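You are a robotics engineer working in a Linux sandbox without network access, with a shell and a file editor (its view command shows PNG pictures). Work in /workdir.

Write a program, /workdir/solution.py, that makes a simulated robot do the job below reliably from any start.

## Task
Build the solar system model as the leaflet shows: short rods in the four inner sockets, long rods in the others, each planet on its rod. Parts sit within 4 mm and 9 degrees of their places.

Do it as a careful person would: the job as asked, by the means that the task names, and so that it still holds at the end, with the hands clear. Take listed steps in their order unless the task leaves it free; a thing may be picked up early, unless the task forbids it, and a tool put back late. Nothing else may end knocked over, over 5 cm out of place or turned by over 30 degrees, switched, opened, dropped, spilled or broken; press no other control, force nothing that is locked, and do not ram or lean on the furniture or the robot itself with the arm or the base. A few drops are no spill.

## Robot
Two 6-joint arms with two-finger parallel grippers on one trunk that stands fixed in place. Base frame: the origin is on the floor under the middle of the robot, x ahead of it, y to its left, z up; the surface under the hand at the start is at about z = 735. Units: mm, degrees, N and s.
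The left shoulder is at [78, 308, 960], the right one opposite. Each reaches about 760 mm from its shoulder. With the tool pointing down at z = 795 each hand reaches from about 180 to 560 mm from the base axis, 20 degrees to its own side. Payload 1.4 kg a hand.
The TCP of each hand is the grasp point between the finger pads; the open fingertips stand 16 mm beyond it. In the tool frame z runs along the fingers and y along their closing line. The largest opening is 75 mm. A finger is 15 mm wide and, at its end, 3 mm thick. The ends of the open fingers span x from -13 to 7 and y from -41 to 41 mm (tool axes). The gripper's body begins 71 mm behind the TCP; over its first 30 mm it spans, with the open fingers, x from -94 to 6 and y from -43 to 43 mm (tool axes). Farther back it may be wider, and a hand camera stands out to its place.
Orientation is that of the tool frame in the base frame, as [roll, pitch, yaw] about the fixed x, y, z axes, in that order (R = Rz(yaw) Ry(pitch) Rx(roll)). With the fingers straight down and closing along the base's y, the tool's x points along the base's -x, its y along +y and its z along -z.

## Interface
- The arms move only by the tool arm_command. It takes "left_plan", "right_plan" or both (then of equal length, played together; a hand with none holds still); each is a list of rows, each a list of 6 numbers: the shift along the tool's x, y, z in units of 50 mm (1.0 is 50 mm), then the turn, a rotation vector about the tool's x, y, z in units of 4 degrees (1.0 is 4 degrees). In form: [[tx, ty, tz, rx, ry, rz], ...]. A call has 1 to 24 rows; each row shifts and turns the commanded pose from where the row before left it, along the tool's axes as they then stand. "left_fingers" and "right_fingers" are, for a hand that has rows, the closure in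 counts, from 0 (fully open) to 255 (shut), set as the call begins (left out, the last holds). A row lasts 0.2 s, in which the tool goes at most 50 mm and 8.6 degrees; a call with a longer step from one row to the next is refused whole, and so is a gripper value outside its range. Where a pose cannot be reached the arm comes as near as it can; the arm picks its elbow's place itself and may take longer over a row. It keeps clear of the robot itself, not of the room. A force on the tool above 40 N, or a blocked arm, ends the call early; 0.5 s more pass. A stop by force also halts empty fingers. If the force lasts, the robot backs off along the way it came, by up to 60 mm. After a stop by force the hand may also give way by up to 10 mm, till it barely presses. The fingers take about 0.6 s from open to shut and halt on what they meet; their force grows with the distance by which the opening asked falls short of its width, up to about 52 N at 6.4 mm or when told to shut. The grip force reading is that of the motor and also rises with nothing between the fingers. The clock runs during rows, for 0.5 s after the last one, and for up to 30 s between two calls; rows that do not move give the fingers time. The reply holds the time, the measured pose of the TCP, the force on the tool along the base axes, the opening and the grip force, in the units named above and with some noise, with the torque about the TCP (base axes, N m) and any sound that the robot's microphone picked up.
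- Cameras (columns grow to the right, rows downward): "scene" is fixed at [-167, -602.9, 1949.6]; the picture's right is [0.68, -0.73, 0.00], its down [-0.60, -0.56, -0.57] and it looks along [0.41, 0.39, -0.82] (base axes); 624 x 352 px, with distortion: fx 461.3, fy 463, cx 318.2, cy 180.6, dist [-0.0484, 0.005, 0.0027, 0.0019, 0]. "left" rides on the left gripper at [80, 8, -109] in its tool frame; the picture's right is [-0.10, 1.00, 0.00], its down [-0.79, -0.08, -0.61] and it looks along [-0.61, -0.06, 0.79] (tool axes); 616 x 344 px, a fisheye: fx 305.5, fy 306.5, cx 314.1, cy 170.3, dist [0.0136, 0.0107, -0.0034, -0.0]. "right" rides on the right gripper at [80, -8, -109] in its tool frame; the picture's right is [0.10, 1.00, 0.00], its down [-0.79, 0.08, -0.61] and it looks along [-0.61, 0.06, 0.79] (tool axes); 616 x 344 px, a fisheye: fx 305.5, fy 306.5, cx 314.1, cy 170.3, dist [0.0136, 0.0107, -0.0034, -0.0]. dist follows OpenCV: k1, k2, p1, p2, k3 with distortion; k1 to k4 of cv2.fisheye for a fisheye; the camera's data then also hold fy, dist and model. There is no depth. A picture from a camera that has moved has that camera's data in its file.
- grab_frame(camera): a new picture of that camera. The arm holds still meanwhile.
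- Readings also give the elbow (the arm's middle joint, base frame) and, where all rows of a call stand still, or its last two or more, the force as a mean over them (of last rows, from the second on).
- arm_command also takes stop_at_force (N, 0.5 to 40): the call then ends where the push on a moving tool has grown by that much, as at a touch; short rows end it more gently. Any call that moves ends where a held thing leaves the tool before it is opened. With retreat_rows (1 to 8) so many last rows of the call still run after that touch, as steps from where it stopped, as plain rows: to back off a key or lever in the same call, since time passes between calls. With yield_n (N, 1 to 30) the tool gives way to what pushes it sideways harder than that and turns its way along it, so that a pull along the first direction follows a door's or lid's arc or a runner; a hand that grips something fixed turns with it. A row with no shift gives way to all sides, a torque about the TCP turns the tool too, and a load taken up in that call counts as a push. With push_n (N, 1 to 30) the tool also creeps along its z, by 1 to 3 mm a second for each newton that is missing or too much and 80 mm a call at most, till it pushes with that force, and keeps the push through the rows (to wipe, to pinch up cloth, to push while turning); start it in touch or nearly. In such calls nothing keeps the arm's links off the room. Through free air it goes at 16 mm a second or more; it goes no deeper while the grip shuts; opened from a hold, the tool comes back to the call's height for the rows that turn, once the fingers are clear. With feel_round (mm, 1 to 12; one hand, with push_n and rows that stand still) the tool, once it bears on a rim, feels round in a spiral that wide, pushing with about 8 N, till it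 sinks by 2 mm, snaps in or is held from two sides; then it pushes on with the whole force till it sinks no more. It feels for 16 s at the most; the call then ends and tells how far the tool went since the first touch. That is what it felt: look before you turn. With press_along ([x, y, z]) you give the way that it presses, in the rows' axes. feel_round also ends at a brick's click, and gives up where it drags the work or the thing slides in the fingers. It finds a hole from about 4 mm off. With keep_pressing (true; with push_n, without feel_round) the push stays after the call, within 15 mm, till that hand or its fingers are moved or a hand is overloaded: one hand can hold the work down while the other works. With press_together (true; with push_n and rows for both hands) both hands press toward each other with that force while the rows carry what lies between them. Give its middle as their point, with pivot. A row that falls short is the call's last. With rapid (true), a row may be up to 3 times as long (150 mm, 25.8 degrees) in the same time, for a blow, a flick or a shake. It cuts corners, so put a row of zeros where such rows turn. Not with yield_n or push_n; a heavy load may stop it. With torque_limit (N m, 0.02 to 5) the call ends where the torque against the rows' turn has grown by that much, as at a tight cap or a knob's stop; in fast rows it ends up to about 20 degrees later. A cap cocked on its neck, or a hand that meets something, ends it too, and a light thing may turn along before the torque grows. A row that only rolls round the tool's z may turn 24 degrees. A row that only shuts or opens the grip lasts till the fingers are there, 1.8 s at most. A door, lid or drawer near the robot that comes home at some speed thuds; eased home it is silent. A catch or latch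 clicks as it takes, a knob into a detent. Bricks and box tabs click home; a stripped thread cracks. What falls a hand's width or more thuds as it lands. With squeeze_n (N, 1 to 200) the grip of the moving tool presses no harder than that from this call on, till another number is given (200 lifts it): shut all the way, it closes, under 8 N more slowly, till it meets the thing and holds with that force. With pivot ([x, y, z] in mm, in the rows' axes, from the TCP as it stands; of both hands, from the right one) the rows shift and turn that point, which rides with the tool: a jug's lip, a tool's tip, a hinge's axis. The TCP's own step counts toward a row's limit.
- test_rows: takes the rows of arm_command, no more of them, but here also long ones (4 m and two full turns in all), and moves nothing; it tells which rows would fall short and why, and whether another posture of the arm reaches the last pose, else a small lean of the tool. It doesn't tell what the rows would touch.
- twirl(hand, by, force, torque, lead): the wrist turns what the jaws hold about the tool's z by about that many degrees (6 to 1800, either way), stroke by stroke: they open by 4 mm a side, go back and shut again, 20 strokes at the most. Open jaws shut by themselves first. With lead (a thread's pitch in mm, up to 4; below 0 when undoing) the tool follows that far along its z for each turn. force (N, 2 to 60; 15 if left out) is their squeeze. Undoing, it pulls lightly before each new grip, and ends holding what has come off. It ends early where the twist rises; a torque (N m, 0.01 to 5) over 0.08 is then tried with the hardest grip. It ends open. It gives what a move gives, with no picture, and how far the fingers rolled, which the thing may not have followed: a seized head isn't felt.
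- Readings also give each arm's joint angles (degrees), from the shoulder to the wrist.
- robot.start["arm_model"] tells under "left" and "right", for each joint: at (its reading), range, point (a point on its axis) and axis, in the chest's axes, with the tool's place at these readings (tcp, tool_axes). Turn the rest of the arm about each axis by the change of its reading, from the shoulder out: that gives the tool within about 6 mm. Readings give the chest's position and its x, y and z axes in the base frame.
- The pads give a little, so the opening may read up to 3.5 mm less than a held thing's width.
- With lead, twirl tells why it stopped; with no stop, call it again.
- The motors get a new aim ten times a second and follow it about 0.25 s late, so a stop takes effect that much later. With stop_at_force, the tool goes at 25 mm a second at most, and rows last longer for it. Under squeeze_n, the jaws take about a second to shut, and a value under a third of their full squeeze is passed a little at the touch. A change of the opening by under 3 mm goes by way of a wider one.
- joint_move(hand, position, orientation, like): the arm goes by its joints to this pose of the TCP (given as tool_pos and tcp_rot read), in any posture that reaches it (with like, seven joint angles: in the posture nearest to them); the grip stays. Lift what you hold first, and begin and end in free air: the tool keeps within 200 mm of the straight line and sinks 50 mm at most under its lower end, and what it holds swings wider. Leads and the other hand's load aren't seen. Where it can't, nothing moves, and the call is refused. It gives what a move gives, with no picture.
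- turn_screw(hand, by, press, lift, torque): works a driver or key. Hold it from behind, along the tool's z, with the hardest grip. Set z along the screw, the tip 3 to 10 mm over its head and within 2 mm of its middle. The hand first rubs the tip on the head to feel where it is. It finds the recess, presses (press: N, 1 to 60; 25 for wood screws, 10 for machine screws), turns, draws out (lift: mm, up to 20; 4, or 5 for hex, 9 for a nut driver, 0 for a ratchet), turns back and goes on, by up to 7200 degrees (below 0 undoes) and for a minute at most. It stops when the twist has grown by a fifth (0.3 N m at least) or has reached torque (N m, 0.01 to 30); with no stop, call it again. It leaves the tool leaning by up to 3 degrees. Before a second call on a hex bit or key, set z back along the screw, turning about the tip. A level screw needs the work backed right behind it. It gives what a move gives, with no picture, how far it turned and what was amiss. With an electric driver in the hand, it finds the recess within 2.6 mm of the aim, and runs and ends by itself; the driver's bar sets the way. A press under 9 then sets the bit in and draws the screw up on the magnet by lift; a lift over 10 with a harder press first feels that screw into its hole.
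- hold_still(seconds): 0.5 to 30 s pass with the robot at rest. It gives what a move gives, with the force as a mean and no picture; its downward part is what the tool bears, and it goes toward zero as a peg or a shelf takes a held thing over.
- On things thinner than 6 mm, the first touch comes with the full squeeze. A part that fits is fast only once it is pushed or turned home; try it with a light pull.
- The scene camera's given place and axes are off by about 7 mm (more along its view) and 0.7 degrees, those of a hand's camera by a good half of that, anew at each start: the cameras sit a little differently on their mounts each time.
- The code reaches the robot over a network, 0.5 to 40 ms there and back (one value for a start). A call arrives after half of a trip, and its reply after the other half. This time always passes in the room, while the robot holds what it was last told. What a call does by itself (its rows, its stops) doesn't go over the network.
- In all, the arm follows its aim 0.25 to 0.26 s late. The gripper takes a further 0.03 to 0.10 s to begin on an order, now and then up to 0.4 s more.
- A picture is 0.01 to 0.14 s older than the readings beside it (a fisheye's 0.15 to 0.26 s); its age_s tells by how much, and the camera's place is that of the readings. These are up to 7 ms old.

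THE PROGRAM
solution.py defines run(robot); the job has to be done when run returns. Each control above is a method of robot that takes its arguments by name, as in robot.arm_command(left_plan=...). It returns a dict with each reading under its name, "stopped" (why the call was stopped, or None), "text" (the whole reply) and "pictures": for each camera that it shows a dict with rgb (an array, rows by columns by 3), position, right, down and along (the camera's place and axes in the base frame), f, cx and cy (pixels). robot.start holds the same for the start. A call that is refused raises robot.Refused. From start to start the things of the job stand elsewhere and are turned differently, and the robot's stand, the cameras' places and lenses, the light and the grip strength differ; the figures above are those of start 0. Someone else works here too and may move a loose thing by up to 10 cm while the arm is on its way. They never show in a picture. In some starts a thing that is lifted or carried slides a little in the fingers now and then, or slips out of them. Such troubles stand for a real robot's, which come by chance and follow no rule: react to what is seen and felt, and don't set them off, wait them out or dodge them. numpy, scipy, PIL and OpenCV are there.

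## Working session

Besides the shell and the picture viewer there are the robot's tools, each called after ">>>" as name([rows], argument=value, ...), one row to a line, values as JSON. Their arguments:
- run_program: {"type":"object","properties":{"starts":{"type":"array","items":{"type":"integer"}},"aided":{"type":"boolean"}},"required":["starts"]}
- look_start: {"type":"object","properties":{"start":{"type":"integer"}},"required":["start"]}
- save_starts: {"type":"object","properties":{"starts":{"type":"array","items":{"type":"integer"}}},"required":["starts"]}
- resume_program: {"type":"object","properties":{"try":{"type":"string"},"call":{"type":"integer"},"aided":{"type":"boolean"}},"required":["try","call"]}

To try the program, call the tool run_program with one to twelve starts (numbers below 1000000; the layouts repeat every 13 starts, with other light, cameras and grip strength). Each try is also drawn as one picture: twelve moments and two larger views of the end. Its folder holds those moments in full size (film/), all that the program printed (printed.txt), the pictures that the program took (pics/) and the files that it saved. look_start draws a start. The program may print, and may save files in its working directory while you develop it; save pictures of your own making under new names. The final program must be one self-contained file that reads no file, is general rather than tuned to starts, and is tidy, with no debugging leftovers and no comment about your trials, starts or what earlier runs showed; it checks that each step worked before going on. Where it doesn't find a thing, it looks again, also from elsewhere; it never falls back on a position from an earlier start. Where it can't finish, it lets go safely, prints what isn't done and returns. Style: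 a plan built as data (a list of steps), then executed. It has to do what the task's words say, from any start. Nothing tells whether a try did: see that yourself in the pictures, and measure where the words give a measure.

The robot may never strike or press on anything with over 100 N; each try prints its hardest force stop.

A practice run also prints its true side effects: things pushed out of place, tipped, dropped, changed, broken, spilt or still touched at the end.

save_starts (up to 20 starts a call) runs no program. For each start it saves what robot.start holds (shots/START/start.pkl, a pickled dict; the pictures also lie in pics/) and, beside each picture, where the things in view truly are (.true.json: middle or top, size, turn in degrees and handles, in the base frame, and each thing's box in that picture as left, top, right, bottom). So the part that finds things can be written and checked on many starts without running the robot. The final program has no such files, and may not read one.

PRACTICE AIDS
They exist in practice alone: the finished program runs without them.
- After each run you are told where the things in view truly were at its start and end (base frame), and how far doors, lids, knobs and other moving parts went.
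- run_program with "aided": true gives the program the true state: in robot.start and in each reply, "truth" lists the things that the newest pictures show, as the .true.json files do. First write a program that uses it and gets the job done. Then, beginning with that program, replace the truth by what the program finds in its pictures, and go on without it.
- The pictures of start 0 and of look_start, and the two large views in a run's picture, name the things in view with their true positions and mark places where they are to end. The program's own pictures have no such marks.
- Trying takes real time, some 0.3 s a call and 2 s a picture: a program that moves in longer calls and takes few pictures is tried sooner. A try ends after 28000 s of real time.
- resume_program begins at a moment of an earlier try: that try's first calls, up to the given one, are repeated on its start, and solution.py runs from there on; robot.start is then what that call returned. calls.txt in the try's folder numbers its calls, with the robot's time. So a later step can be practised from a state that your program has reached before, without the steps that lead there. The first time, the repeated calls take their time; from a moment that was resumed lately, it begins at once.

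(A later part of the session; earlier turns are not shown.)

View /workdir/v/all_scene.png

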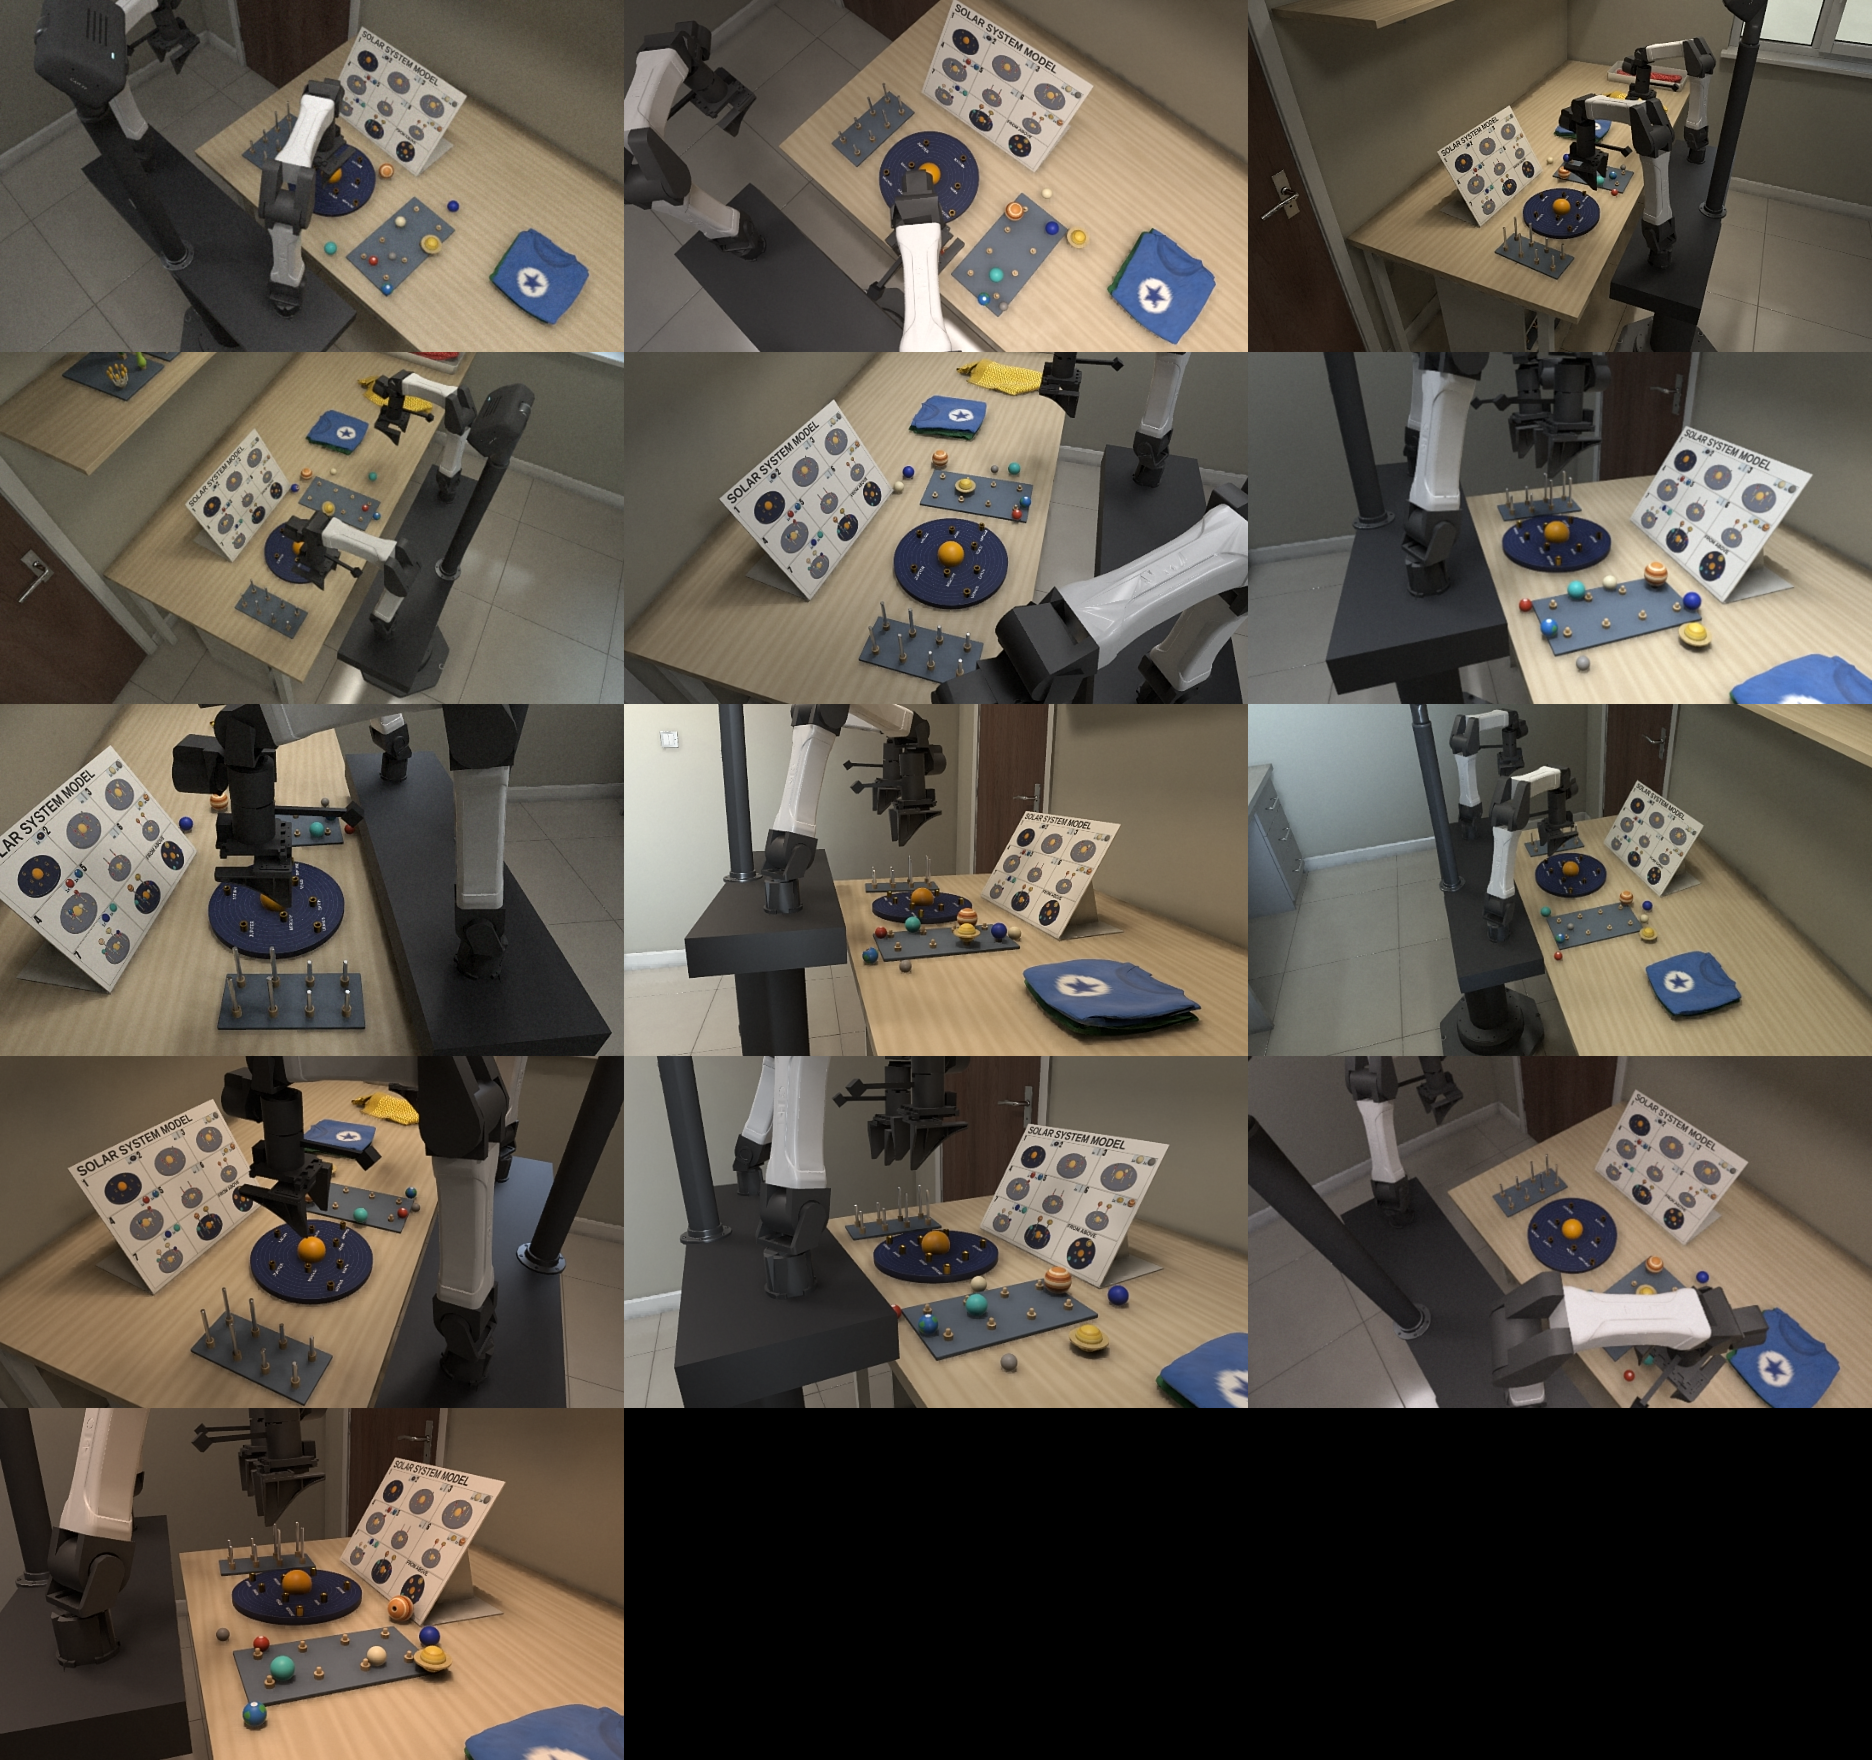

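View /workdir/v/all_right.png

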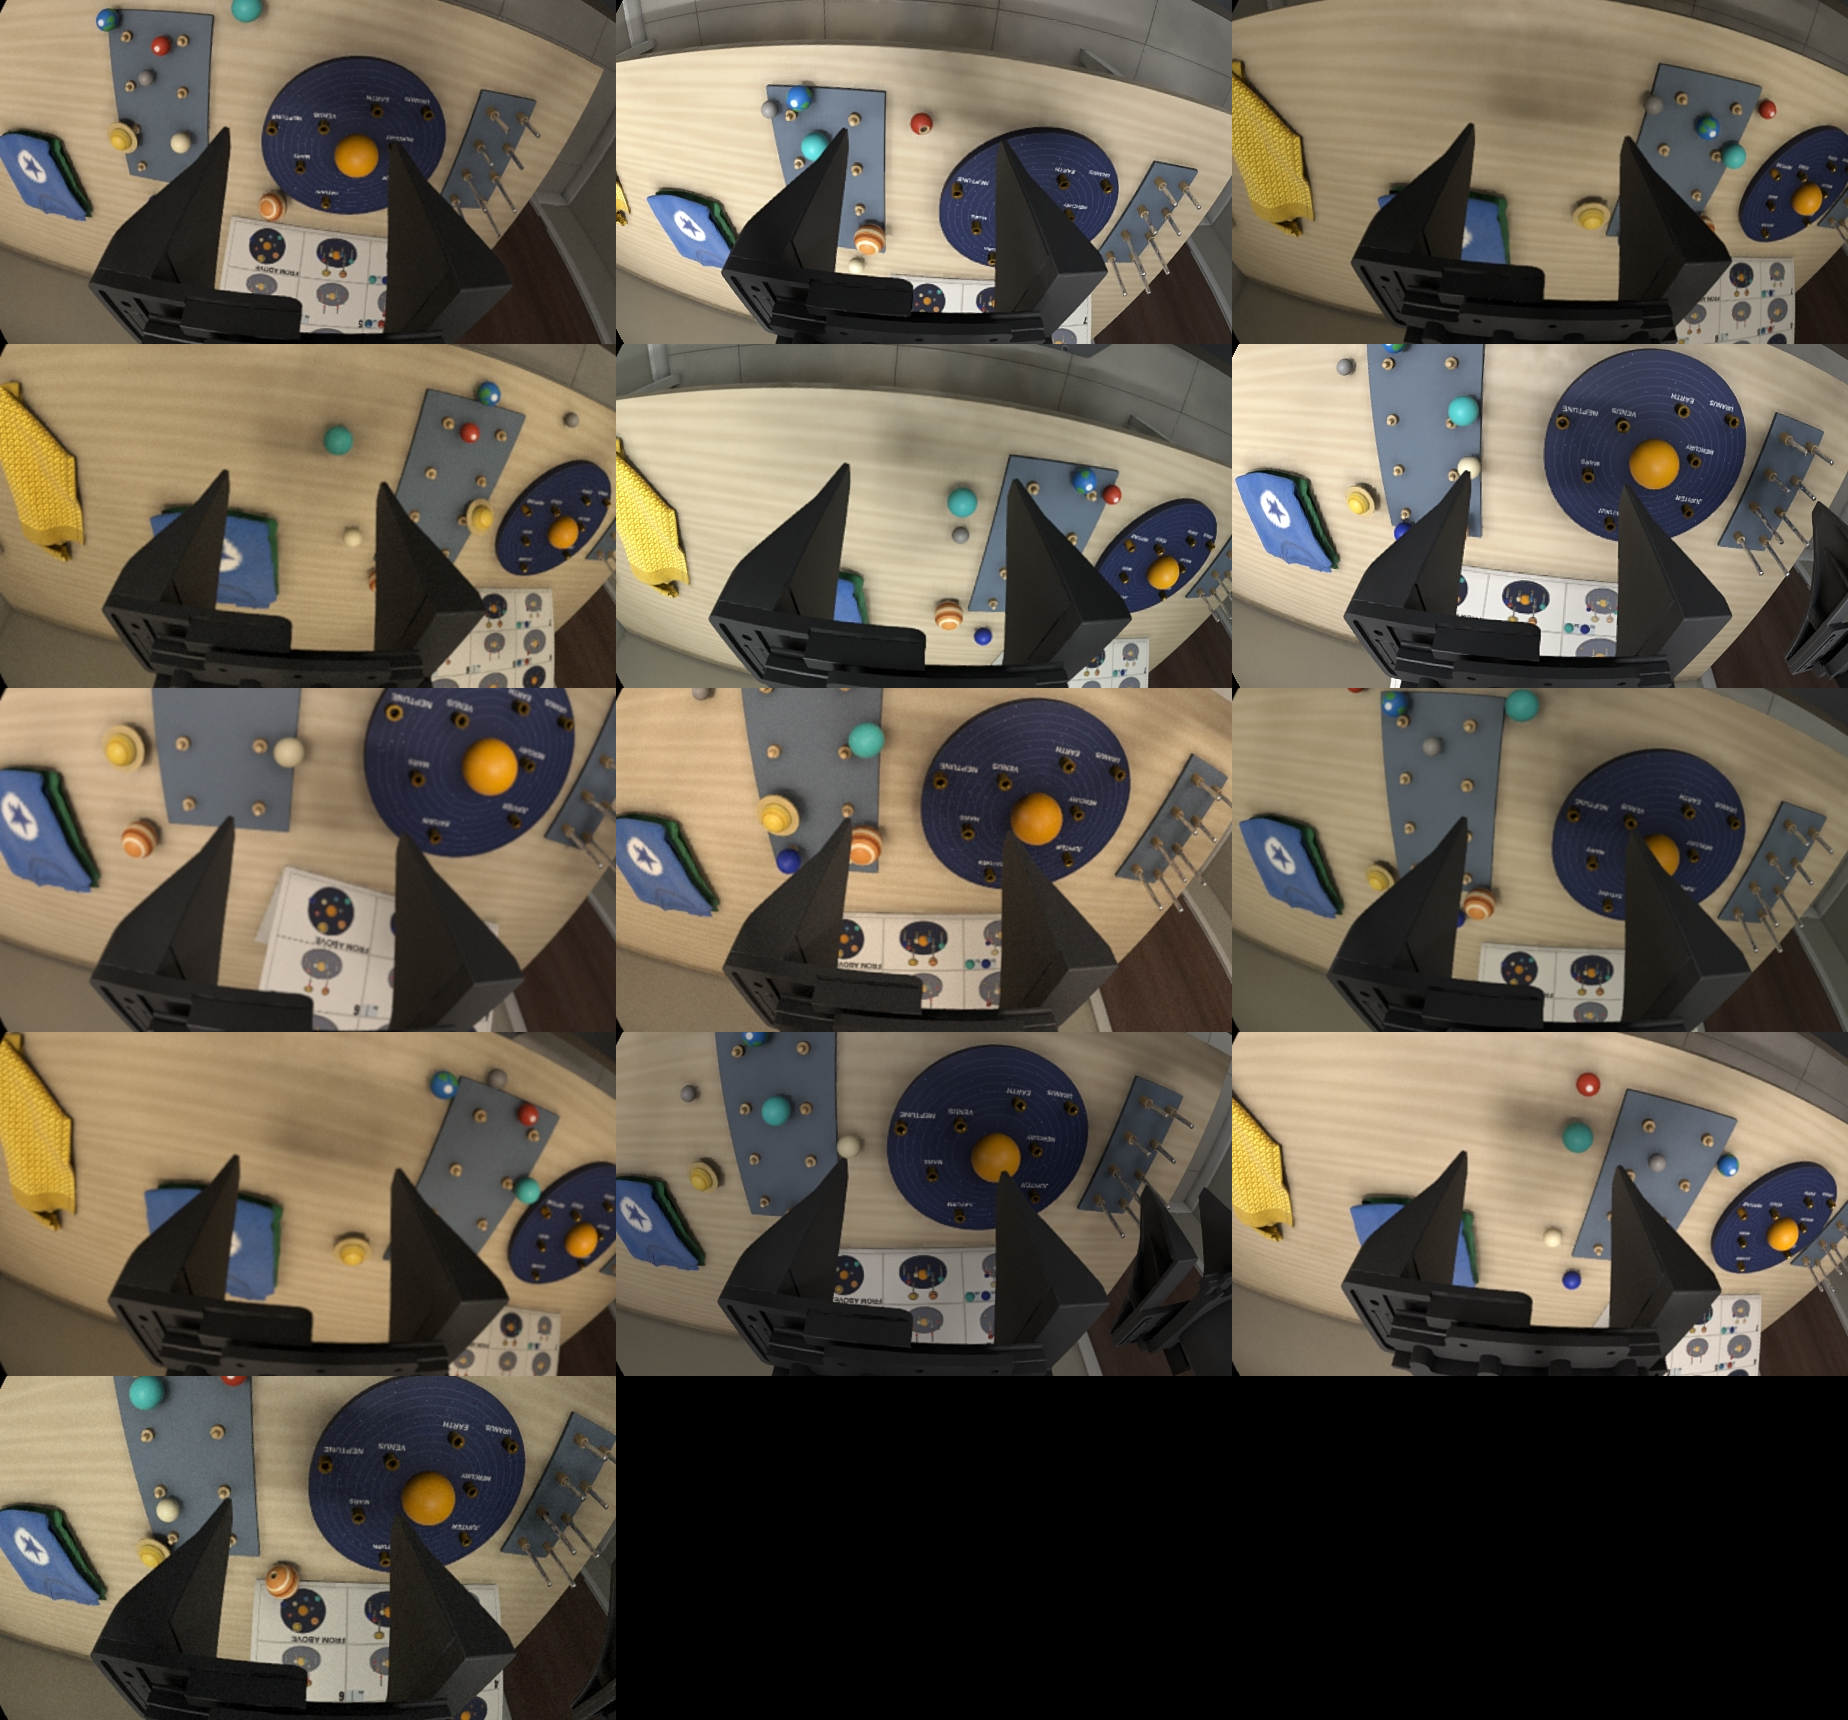

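```bash
cd /workdir; cat > tt.py <<'E'
import json,sys,pickle
def truth(i):
    d={}
    for c in ['scene','right','left']:
        for t in json.load(open(f'shots/{i}/pics/000_{c}.true.json'))['things']:
            d[(t['name'],tuple(t['centre']))]=t
    return [d[k] for k in sorted(d)]
if __name__=='__main__':
  for i in map(int,sys.argv[1:]):
    s=pickle.load(open(f'shots/{i}/start.pkl','rb'))
    print('--',i,s['left_tool_pos'],s['right_tool_pos'],s['pictures']['scene']['position'],s['chest position'])
    for t in truth(i):
        if 'rod' in t['name'] and i>1: continue
        print('  ',t['name'][:14].ljust(14),t['centre'],t['size'],t['yaw'],t['tilt'],t['foot_top_z'],{k:v for k,v in t.items() if k not in('name','centre','size','yaw','tilt','foot_top_z','box')} or '')
E
python3 tt.py 0 1 2 3 4 5 6 7 8 9 10 11 12
```

```text
-- 0 [290.6, 424.3, 1019.1] [293.6, -157.7, 1021.4] [-167.  -602.9 1949.6] [-0.1, 0.1, 960.2]
   blue and green [297.0, -435.0, 758.0] [32.0, 32.0, 30.0] -39.0 0 [743.0, 773.0] 
   cream planet   [481.0, -335.0, 766.0] [31.0, 31.0, 29.0] -94.0 0 [751.0, 780.0] 
   long rod       [482.0, 189.0, 790.0] [8.0, 8.0, 95.0] -86.0 0 [743.0, 838.0] 
   long rod       [487.0, 130.0, 790.0] [8.0, 8.0, 95.0] -86.0 0 [743.0, 838.0] 
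   long rod       [542.0, 194.0, 790.0] [8.0, 8.0, 95.0] -86.0 0 [743.0, 838.0] 
   long rod       [546.0, 134.0, 790.0] [8.0, 8.0, 95.0] -86.0 0 [743.0, 838.0] 
   red planet     [336.0, -354.0, 756.0] [27.0, 27.0, 25.0] 4.0 0 [743.0, 768.0] 
   ringed yellow  [486.0, -444.0, 762.0] [58.0, 58.0, 39.0] 90.0 0 [743.0, 782.0] 
   short rod      [363.0, 181.0, 773.0] [8.0, 8.0, 60.0] -86.0 0 [743.0, 803.0] 
   short rod      [367.0, 121.0, 773.0] [8.0, 8.0, 60.0] -86.0 0 [743.0, 803.0] 
   short rod      [422.0, 185.0, 773.0] [8.0, 8.0, 60.0] -86.0 0 [743.0, 803.0] 
   short rod      [427.0, 125.0, 773.0] [8.0, 8.0, 60.0] -86.0 0 [743.0, 803.0] 
   small grey pla [384.0, -384.0, 754.0] [24.0, 24.0, 22.0] -58.0 0 [743.0, 765.0] 
   solar system b [468.0, -73.0, 766.0] [280.0, 280.0, 62.0] -87.0 0 [735.0, 797.0] 
   striped orange [598.0, -189.0, 760.0] [50.0, 50.0, 49.0] -19.0 41 [718.0, 801.0] 
   teal planet    [282.0, -241.0, 753.0] [37.0, 37.0, 36.0] 5.0 0 [735.0, 771.0] 
-- 1 [221.7, 509.7, 988.4] [271.5, -20.1, 960.1] [ 223.5 -152.4 1804.7] [-0.2, 0.0, 960.0]
   blue and green [345.0, -194.0, 758.0] [32.0, 32.0, 30.0] -71.0 0 [743.0, 773.0] 
   cream planet   [678.0, -149.0, 750.0] [31.0, 31.0, 29.0] 117.0 0 [735.0, 764.0] 
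   long rod       [540.0, 329.0, 790.0] [8.0, 8.0, 95.0] -92.0 0 [743.0, 838.0] 
   long rod       [542.0, 389.0, 790.0] [8.0, 8.0, 95.0] -92.0 0 [743.0, 838.0] 
   long rod       [600.0, 327.0, 790.0] [8.0, 8.0, 95.0] -92.0 0 [743.0, 838.0] 
   long rod       [602.0, 387.0, 790.0] [8.0, 8.0, 95.0] -92.0 0 [743.0, 838.0] 
   red planet     [372.0, -45.0, 747.0] [27.0, 27.0, 25.0] -19.0 155 [729.0, 766.0] 
   ringed yellow  [631.0, -284.0, 754.0] [58.0, 58.0, 39.0] 77.0 0 [735.0, 774.0] 
   short rod      [420.0, 332.0, 773.0] [8.0, 8.0, 60.0] -92.0 0 [743.0, 803.0] 
   short rod      [422.0, 392.0, 773.0] [8.0, 8.0, 60.0] -92.0 0 [743.0, 803.0] 
   short rod      [480.0, 330.0, 773.0] [8.0, 8.0, 60.0] -92.0 0 [743.0, 803.0] 
   short rod      [482.0, 390.0, 773.0] [8.0, 8.0, 60.0] -92.0 0 [743.0, 803.0] 
   small grey pla [364.0, -242.0, 754.0] [24.0, 24.0, 22.0] 11.0 0 [743.0, 765.0] 
   solar system b [501.0, 130.0, 766.0] [280.0, 280.0, 62.0] -94.0 0 [735.0, 797.0] 
   striped orange [572.0, -113.0, 768.0] [50.0, 50.0, 49.0] 31.0 0 [743.0, 792.0] 
   teal planet    [411.0, -180.0, 761.0] [37.0, 37.0, 36.0] -112.0 0 [743.0, 779.0] 
-- 2 [298.6, 148.4, 981.1] [285.2, -433.3, 957.0] [ -70.6 1295.1 1777.9] [0.2, -0.2, 959.8]
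   blue and green [361.0, -216.0, 758.0] [32.0, 32.0, 30.0] 127.0 0 [743.0, 773.0] 
   cream planet   [647.0, -233.0, 750.0] [31.0, 31.0, 29.0] -51.0 0 [735.0, 764.0] 
   red planet     [323.0, -120.0, 748.0] [27.0, 27.0, 25.0] -81.0 0 [735.0, 760.0] 
   ringed yellow  [535.0, -339.0, 754.0] [58.0, 58.0, 39.0] 45.0 0 [735.0, 774.0] 
   small grey pla [343.0, -299.0, 754.0] [24.0, 24.0, 22.0] 41.0 0 [743.0, 765.0] 
   solar system b [464.0, 70.0, 766.0] [280.0, 280.0, 62.0] -95.0 0 [735.0, 797.0] 
   striped orange [545.0, -146.0, 768.0] [50.0, 50.0, 49.0] 75.0 0 [743.0, 792.0] 
   teal planet    [397.0, -155.0, 761.0] [37.0, 37.0, 36.0] -151.0 0 [743.0, 779.0] 
-- 3 [270.1, 286.8, 1008.2] [302.7, -392.7, 985.2] [ -14.1  892.1 2245.7] [0.0, 0.1, 960.0]
   blue and green [280.0, -170.0, 750.0] [32.0, 32.0, 30.0] -171.0 0 [735.0, 765.0] 
   cream planet   [537.0, -300.0, 750.0] [31.0, 31.0, 29.0] -107.0 0 [735.0, 764.0] 
   red planet     [336.0, -181.0, 756.0] [27.0, 27.0, 25.0] -148.0 0 [743.0, 768.0] 
   ringed yellow  [463.0, -107.0, 763.0] [58.0, 58.0, 39.0] 12.0 39 [725.0, 801.0] 
   small grey pla [277.0, -1.0, 746.0] [24.0, 24.0, 22.0] -135.0 0 [735.0, 757.0] 
   solar system b [474.0, 104.0, 766.0] [280.0, 280.0, 62.0] -90.0 0 [735.0, 797.0] 
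   striped orange [628.0, -228.0, 760.0] [50.0, 50.0, 49.0] -164.0 0 [735.0, 784.0] 
   teal planet    [376.0, -349.0, 753.0] [37.0, 37.0, 36.0] 125.0 46 [723.0, 784.0] 
-- 4 [251.6, 477.4, 981.4] [272.6, -447.5, 956.6] [ 307.8  691.5 1578.8] [0.0, 0.0, 960.1]
   blue and green [351.0, -245.0, 758.0] [32.0, 32.0, 30.0] -106.0 0 [743.0, 773.0] 
   cream planet   [713.0, -221.0, 750.0] [31.0, 31.0, 29.0] 120.0 62 [724.0, 776.0] 
   red planet     [365.0, -191.0, 756.0] [27.0, 27.0, 25.0] -83.0 0 [743.0, 768.0] 
   ringed yellow  [525.0, -263.0, 762.0] [58.0, 58.0, 39.0] -171.0 0 [743.0, 782.0] 
   small grey pla [464.0, -382.0, 746.0] [24.0, 24.0, 22.0] -17.0 0 [735.0, 757.0] 
   solar system b [496.0, 3.0, 766.0] [280.0, 280.0, 62.0] -99.0 0 [735.0, 797.0] 
   striped orange [632.0, -372.0, 760.0] [50.0, 50.0, 49.0] 149.0 0 [735.0, 784.0] 
   teal planet    [406.0, -391.0, 753.0] [37.0, 37.0, 36.0] -76.0 0 [735.0, 771.0] 
-- 5 [311.7, 111.1, 960.1] [302.5, -138.8, 993.9] [  93.2 -899.5 1244.8] [-0.1, -0.0, 960.0]
   blue and green [251.0, -348.0, 758.0] [32.0, 32.0, 30.0] -19.0 0 [743.0, 773.0] 
   cream planet   [415.0, -252.0, 758.0] [31.0, 31.0, 29.0] -170.0 0 [743.0, 772.0] 
   red planet     [230.0, -257.0, 748.0] [27.0, 27.0, 25.0] 143.0 0 [735.0, 760.0] 
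   ringed yellow  [494.0, -445.0, 754.0] [58.0, 58.0, 39.0] 169.0 0 [735.0, 774.0] 
   small grey pla [282.0, -437.0, 746.0] [24.0, 24.0, 22.0] 73.0 0 [735.0, 757.0] 
   solar system b [374.0, -17.0, 766.0] [280.0, 280.0, 62.0] -91.0 0 [735.0, 797.0] 
   striped orange [509.0, -277.0, 776.0] [50.0, 50.0, 49.0] -90.0 0 [751.0, 800.0] 
   teal planet    [337.0, -258.0, 761.0] [37.0, 37.0, 36.0] 6.0 0 [743.0, 779.0] 
-- 6 [337.5, 205.5, 958.8] [354.1, -172.4, 959.2] [ 339.4  735.4 1401.1] [-0.1, -0.0, 960.0]
   blue and green [216.0, -293.0, 758.0] [32.0, 32.0, 30.0] 140.0 0 [743.0, 773.0] 
   cream planet   [385.0, -196.0, 758.0] [31.0, 31.0, 29.0] -86.0 0 [743.0, 772.0] 
   red planet     [174.0, -238.0, 748.0] [27.0, 27.0, 25.0] 161.0 0 [735.0, 760.0] 
   ringed yellow  [387.0, -389.0, 754.0] [58.0, 58.0, 39.0] -65.0 0 [735.0, 774.0] 
   small grey pla [223.0, -379.0, 746.0] [24.0, 24.0, 22.0] 52.0 0 [735.0, 757.0] 
   solar system b [363.0, 22.0, 766.0] [280.0, 280.0, 62.0] -91.0 0 [735.0, 797.0] 
   striped orange [512.0, -391.0, 760.0] [50.0, 50.0, 49.0] 135.0 0 [735.0, 784.0] 
   teal planet    [259.0, -223.0, 761.0] [37.0, 37.0, 36.0] 28.0 0 [743.0, 779.0] 
-- 7 [314.9, 240.4, 1007.2] [316.9, -99.7, 959.5] [  107.  -1168.7  1100.2] [-0.0, 0.1, 960.0]
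   blue and green [219.0, -297.0, 750.0] [32.0, 32.0, 30.0] -176.0 154 [728.0, 772.0] 
   cream planet   [560.0, -236.0, 750.0] [31.0, 31.0, 29.0] -106.0 0 [735.0, 764.0] 
   red planet     [259.0, -175.0, 756.0] [27.0, 27.0, 25.0] -55.0 0 [743.0, 768.0] 
   ringed yellow  [433.0, -263.0, 770.0] [58.0, 58.0, 39.0] -90.0 0 [751.0, 790.0] 
   small grey pla [278.0, -353.0, 746.0] [24.0, 24.0, 22.0] -32.0 0 [735.0, 757.0] 
   solar system b [411.0, 51.0, 766.0] [280.0, 280.0, 62.0] -91.0 0 [735.0, 797.0] 
   striped orange [472.0, -156.0, 768.0] [50.0, 50.0, 49.0] 47.0 0 [743.0, 792.0] 
   teal planet    [338.0, -152.0, 761.0] [37.0, 37.0, 36.0] -169.0 0 [743.0, 779.0] 
-- 8 [232.6, 492.3, 1011.8] [266.8, -64.2, 989.4] [  -46.2 -1321.3  1802.2] [-0.0, 0.1, 960.0]
   blue and green [258.0, -270.0, 758.0] [32.0, 32.0, 30.0] 107.0 0 [743.0, 773.0] 
   cream planet   [564.0, -257.0, 750.0] [31.0, 31.0, 29.0] 72.0 0 [735.0, 764.0] 
   red planet     [232.0, -333.0, 748.0] [27.0, 27.0, 25.0] -59.0 0 [735.0, 760.0] 
   ringed yellow  [542.0, -334.0, 754.0] [58.0, 58.0, 39.0] -6.0 0 [735.0, 774.0] 
   small grey pla [309.0, -222.0, 754.0] [24.0, 24.0, 22.0] 30.0 0 [743.0, 765.0] 
   solar system b [406.0, 79.0, 766.0] [280.0, 280.0, 62.0] -93.0 0 [735.0, 797.0] 
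   striped orange [541.0, -152.0, 768.0] [50.0, 50.0, 49.0] -178.0 0 [743.0, 792.0] 
   teal planet    [250.0, -120.0, 753.0] [37.0, 37.0, 36.0] 129.0 0 [735.0, 771.0] 
-- 9 [330.3, 215.7, 998.2] [279.9, -439.6, 956.7] [ 114.7  727.  1378.4] [-0.0, 0.2, 959.9]
   blue and green [260.0, -320.0, 750.0] [32.0, 32.0, 30.0] 78.0 0 [735.0, 765.0] 
   cream planet   [523.0, -282.0, 758.0] [31.0, 31.0, 29.0] 26.0 0 [743.0, 772.0] 
   red planet     [258.0, -204.0, 756.0] [27.0, 27.0, 25.0] 140.0 0 [743.0, 768.0] 
   ringed yellow  [525.0, -356.0, 754.0] [58.0, 58.0, 39.0] 13.0 0 [735.0, 774.0] 
   small grey pla [233.0, -258.0, 746.0] [24.0, 24.0, 22.0] -129.0 0 [735.0, 757.0] 
   solar system b [412.0, 37.0, 766.0] [280.0, 280.0, 62.0] -90.0 0 [735.0, 797.0] 
   striped orange [509.0, -177.0, 776.0] [50.0, 50.0, 49.0] -90.0 0 [751.0, 800.0] 
   teal planet    [354.0, -146.0, 761.0] [37.0, 37.0, 36.0] -2.0 0 [743.0, 779.0] 
-- 10 [325.3, 81.1, 959.2] [304.1, -134.6, 988.7] [  -5.5 -891.9 1132.2] [-0.1, -0.1, 960.0]
   blue and green [255.0, -317.0, 758.0] [32.0, 32.0, 30.0] -113.0 0 [743.0, 773.0] 
   cream planet   [408.0, -214.0, 750.0] [31.0, 31.0, 29.0] 67.0 0 [735.0, 764.0] 
   red planet     [227.0, -237.0, 748.0] [27.0, 27.0, 25.0] -147.0 0 [735.0, 760.0] 
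   ringed yellow  [455.0, -459.0, 754.0] [58.0, 58.0, 39.0] 167.0 0 [735.0, 774.0] 
   small grey pla [322.0, -444.0, 746.0] [24.0, 24.0, 22.0] 78.0 0 [735.0, 757.0] 
   solar system b [409.0, -24.0, 766.0] [280.0, 280.0, 62.0] -91.0 0 [735.0, 797.0] 
   striped orange [526.0, -300.0, 768.0] [50.0, 50.0, 49.0] -179.0 0 [743.0, 792.0] 
   teal planet    [352.0, -301.0, 761.0] [37.0, 37.0, 36.0] -137.0 0 [743.0, 779.0] 
-- 11 [303.4, 545.7, 959.6] [276.8, -441.4, 956.9] [  43.5 -457.  1645.1] [-0.3, -0.0, 959.9]
   blue and green [360.0, -175.0, 750.0] [32.0, 32.0, 30.0] 5.0 0 [735.0, 765.0] 
   cream planet   [543.0, -392.0, 750.0] [31.0, 31.0, 29.0] 31.0 0 [735.0, 764.0] 
   red planet     [297.0, -396.0, 748.0] [27.0, 27.0, 25.0] -100.0 0 [735.0, 760.0] 
   ringed yellow  [480.0, -275.0, 762.0] [58.0, 58.0, 39.0] 31.0 0 [743.0, 782.0] 
   small grey pla [377.0, -285.0, 754.0] [24.0, 24.0, 22.0] -95.0 0 [743.0, 765.0] 
   solar system b [459.0, 21.0, 766.0] [280.0, 280.0, 62.0] -87.0 0 [735.0, 797.0] 
   striped orange [559.0, -227.0, 776.0] [50.0, 50.0, 49.0] -90.0 0 [751.0, 800.0] 
   teal planet    [362.0, -394.0, 753.0] [37.0, 37.0, 36.0] -57.0 0 [735.0, 771.0] 
-- 12 [342.3, 196.1, 958.8] [323.3, -81.4, 959.3] [ 168.8 -836.  1132.5] [-0.2, 0.1, 960.1]
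   blue and green [246.0, -329.0, 750.0] [32.0, 32.0, 30.0] -99.0 0 [735.0, 765.0] 
   cream planet   [456.0, -254.0, 758.0] [31.0, 31.0, 29.0] -179.0 0 [743.0, 772.0] 
   red planet     [292.0, -154.0, 756.0] [27.0, 27.0, 25.0] -26.0 0 [743.0, 768.0] 
   ringed yellow  [531.0, -297.0, 762.0] [58.0, 58.0, 39.0] -135.0 0 [743.0, 782.0] 
   small grey pla [237.0, -80.0, 746.0] [24.0, 24.0, 22.0] -82.0 0 [735.0, 757.0] 
   solar system b [416.0, 64.0, 766.0] [280.0, 280.0, 62.0] -89.0 0 [735.0, 797.0] 
   striped orange [576.0, -106.0, 759.0] [50.0, 50.0, 49.0] 142.0 106 [719.0, 799.0] 
   teal planet    [305.0, -248.0, 761.0] [37.0, 37.0, 36.0] -169.0 0 [743.0, 779.0] 
```

>>> look_start(start=12)

```text
time: 0.0
left_tool_pos: [342.3, 196.1, 958.8]
left_tcp_rot: [-179.9, 0.1, 179.9]
left_force: [-0.8, 1.2, -0.5]
left_torque: [0.0, 0.0, 0.02]
left_gripper_width: 75.0
left_finger_force: 0.0
left_joint angles: [17.6, 15.4, 0.0, 91.9, 72.6, 89.9, 17.6]
left_elbow: [146.1, 272.9, 1214.9]
right_tool_pos: [323.3, -81.4, 959.3]
right_tcp_rot: [-179.6, 0.0, -179.8]
right_force: [0.1, -0.5, -0.6]
right_torque: [0.0, -0.02, -0.03]
right_gripper_width: 75.0
right_finger_force: 0.2
right_joint angles: [35.6, 23.6, 0.0, 80.7, 75.9, 90.3, 35.4]
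right_elbow: [162.1, -227.1, 1202.0]
chest position: [-0.2, 0.1, 960.1]
chest axes: [[1.0, 0.0004, 0.0], [-0.0004, 1.0, 0.0], [0.0, 0.0, 1.0]]
pictures: runs/002_start12/pics/000_scene.png, runs/002_start12/pics/000_right.png, runs/002_start12/pics/000_left.png
```

```bash
cd /workdir; python3 -c "
import cv2,numpy as np
im=cv2.imread('shots/12/pics/000_scene.png')[30:330,190:530]
cv2.imwrite('v/a.png',cv2.resize(im,None,fx=4,fy=4,interpolation=cv2.INTER_CUBIC))
im=cv2.imread('shots/6/pics/000_scene.png')[20:340,0:380]
cv2.imwrite('v/b.png',cv2.resize(im,None,fx=4,fy=4,interpolation=cv2.INTER_CUBIC))
"
```

```text
(no output)
```

View /workdir/v/a.png

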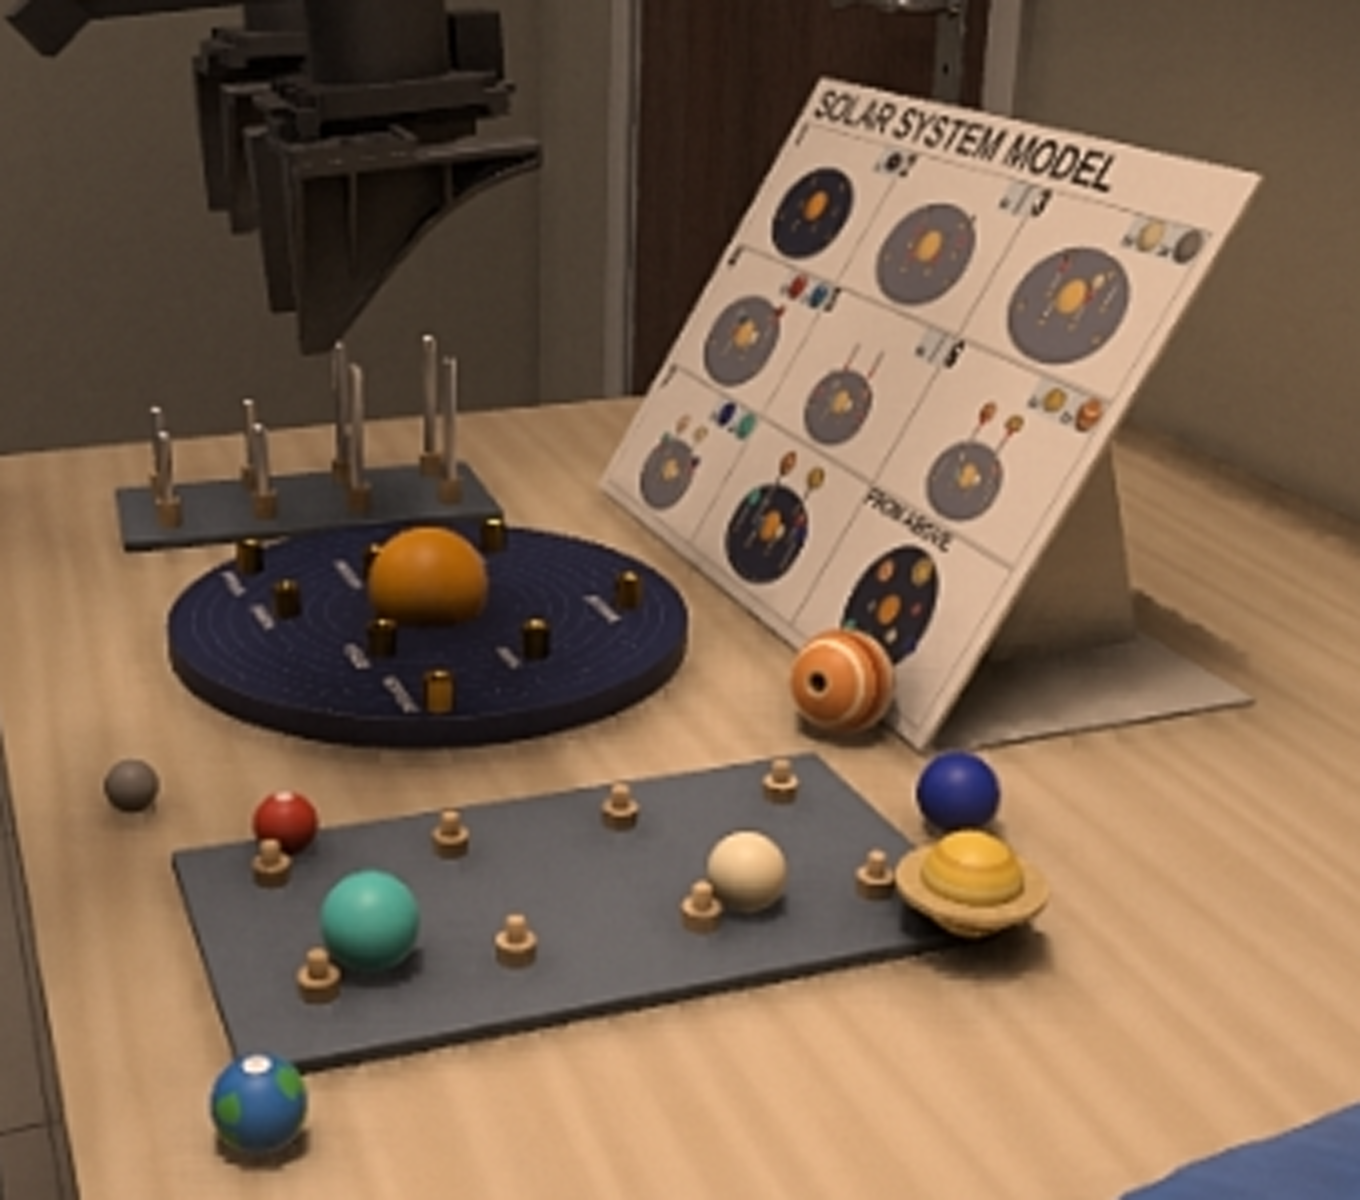

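View /workdir/v/b.png

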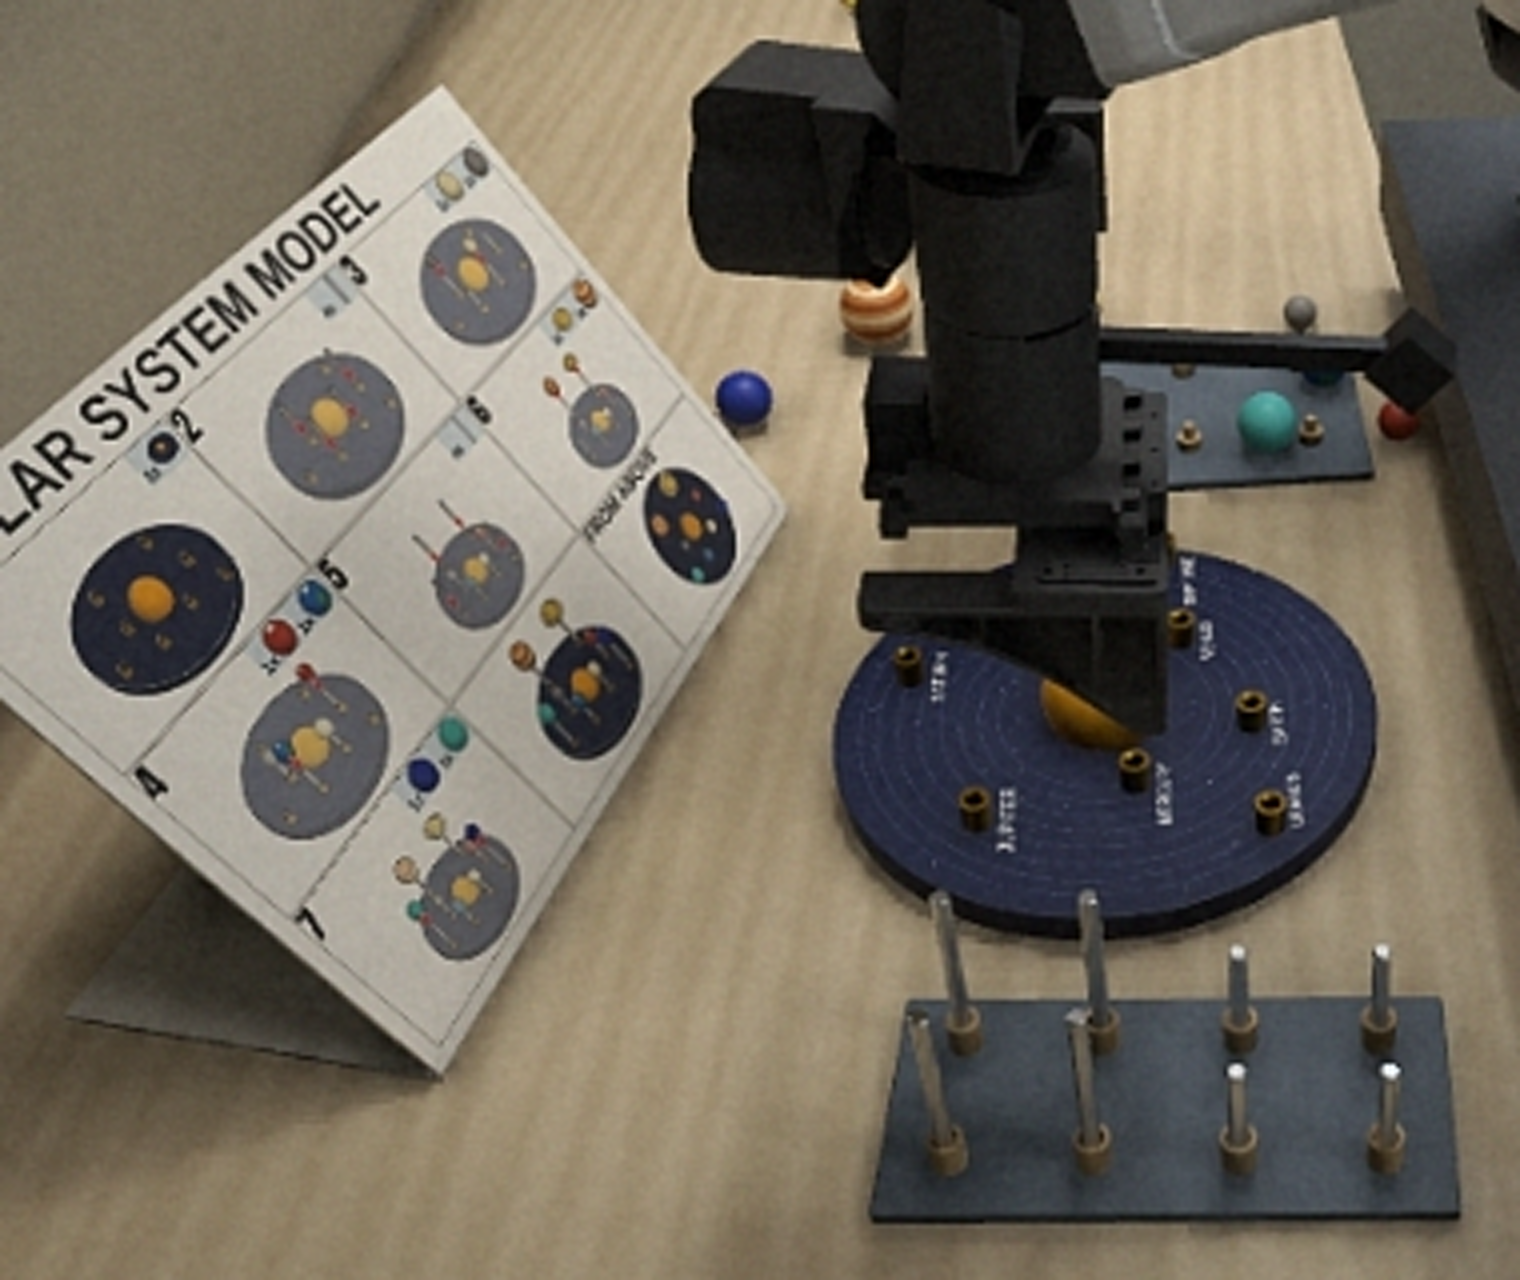

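```bash
cd /workdir; cat > solution.py <<'E'
import numpy as np, pickle, time
from scipy.spatial.transform import Rotation as Ro
LOG=[]
def pose(r,h):
    return np.array(r[h+'_tool_pos'],float), Ro.from_euler('xyz',r[h+'_tcp_rot'],degrees=True).as_matrix()
def tool(yaw,pitch):
    return Ro.from_euler('z',yaw,degrees=True).as_matrix()@Ro.from_euler('y',-pitch,degrees=True).as_matrix()@np.diag([-1.,1,-1])
def rows(p0,R0,p1,R1,step=30,ang=6):
    rv=Ro.from_matrix(R0.T@R1).as_rotvec()
    n=int(max(1,np.ceil(np.linalg.norm(p1-p0)/step),np.ceil(np.degrees(np.linalg.norm(rv))/ang)))
    out=[];R=R0
    for i in range(n):
        out.append([*(R.T@(p1-p0)/n/50),*(np.degrees(rv)/n/4)])
        R=R@Ro.from_rotvec(rv/n).as_matrix()
    return [[float(v) for v in r] for r in out]
def run(robot):
    r=robot.start
    cmd={h:pose(r,h) for h in('left','right')}
    def go(h,p,R,**k):
        p=np.array(p,float)
        rw=rows(*cmd[h],p,R)
        t=robot.test_rows(**{h+'_plan':rw})
        print('TEST',{k:v for k,v in t.items() if k!='pictures'})
        t0=time.time()
        r=robot.arm_command(**{h+'_plan':rw},**k)
        cmd[h]=(p,R)
        print('wall',time.time()-t0,list(r['pictures']),r['stopped'])
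        pp,RR=pose(r,h); print(h,p,'err',(pp-p).round(1),np.degrees(Ro.from_matrix(RR@R.T).as_rotvec()).round(1),r[h+'_force'])
        return r
    def snap(h):
        t0=time.time()
        r=robot.grab_frame(camera=h)
        print('snap wall',time.time()-t0,r.get('time'))
        LOG.append(r); return r
    r=go('right',[400,-100,900],tool(30,10)); print(r['text']); print(r.keys())
    r=snap('right'); print(r['text']); print(r.keys())
    r=go('right',[440,-100,850],tool(30,10));snap('right')
    r=go('right',[400,-380,850],tool(0,10));snap('right')
    r=go('right',[550,-100,950],tool(0,30));snap('right')
    r=go('right',[400,-300,950],tool(0,30))
    r=go('left',[400,200,950],tool(-20,20));snap('left')
    r=go('left',[400,170,880],tool(-20,20));snap('left')
    r=go('left',[450,0,860],tool(-35,30));snap('left')
    for i in range(3):
        r=robot.arm_command(left_plan=[[0]*6]*2); print(r['time'],r['left_tool_pos'],r['left_tcp_rot'],r['left_force'])
    for f in (255,200,128):
        r=robot.arm_command(left_plan=[[0]*6],left_fingers=f); print(r['time'],r['left_gripper_width'],r['left_finger_force']); snap('left')
    snap('scene')
    pickle.dump(LOG,open('log.pkl','wb'))
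E
```

```text
(no output)
```

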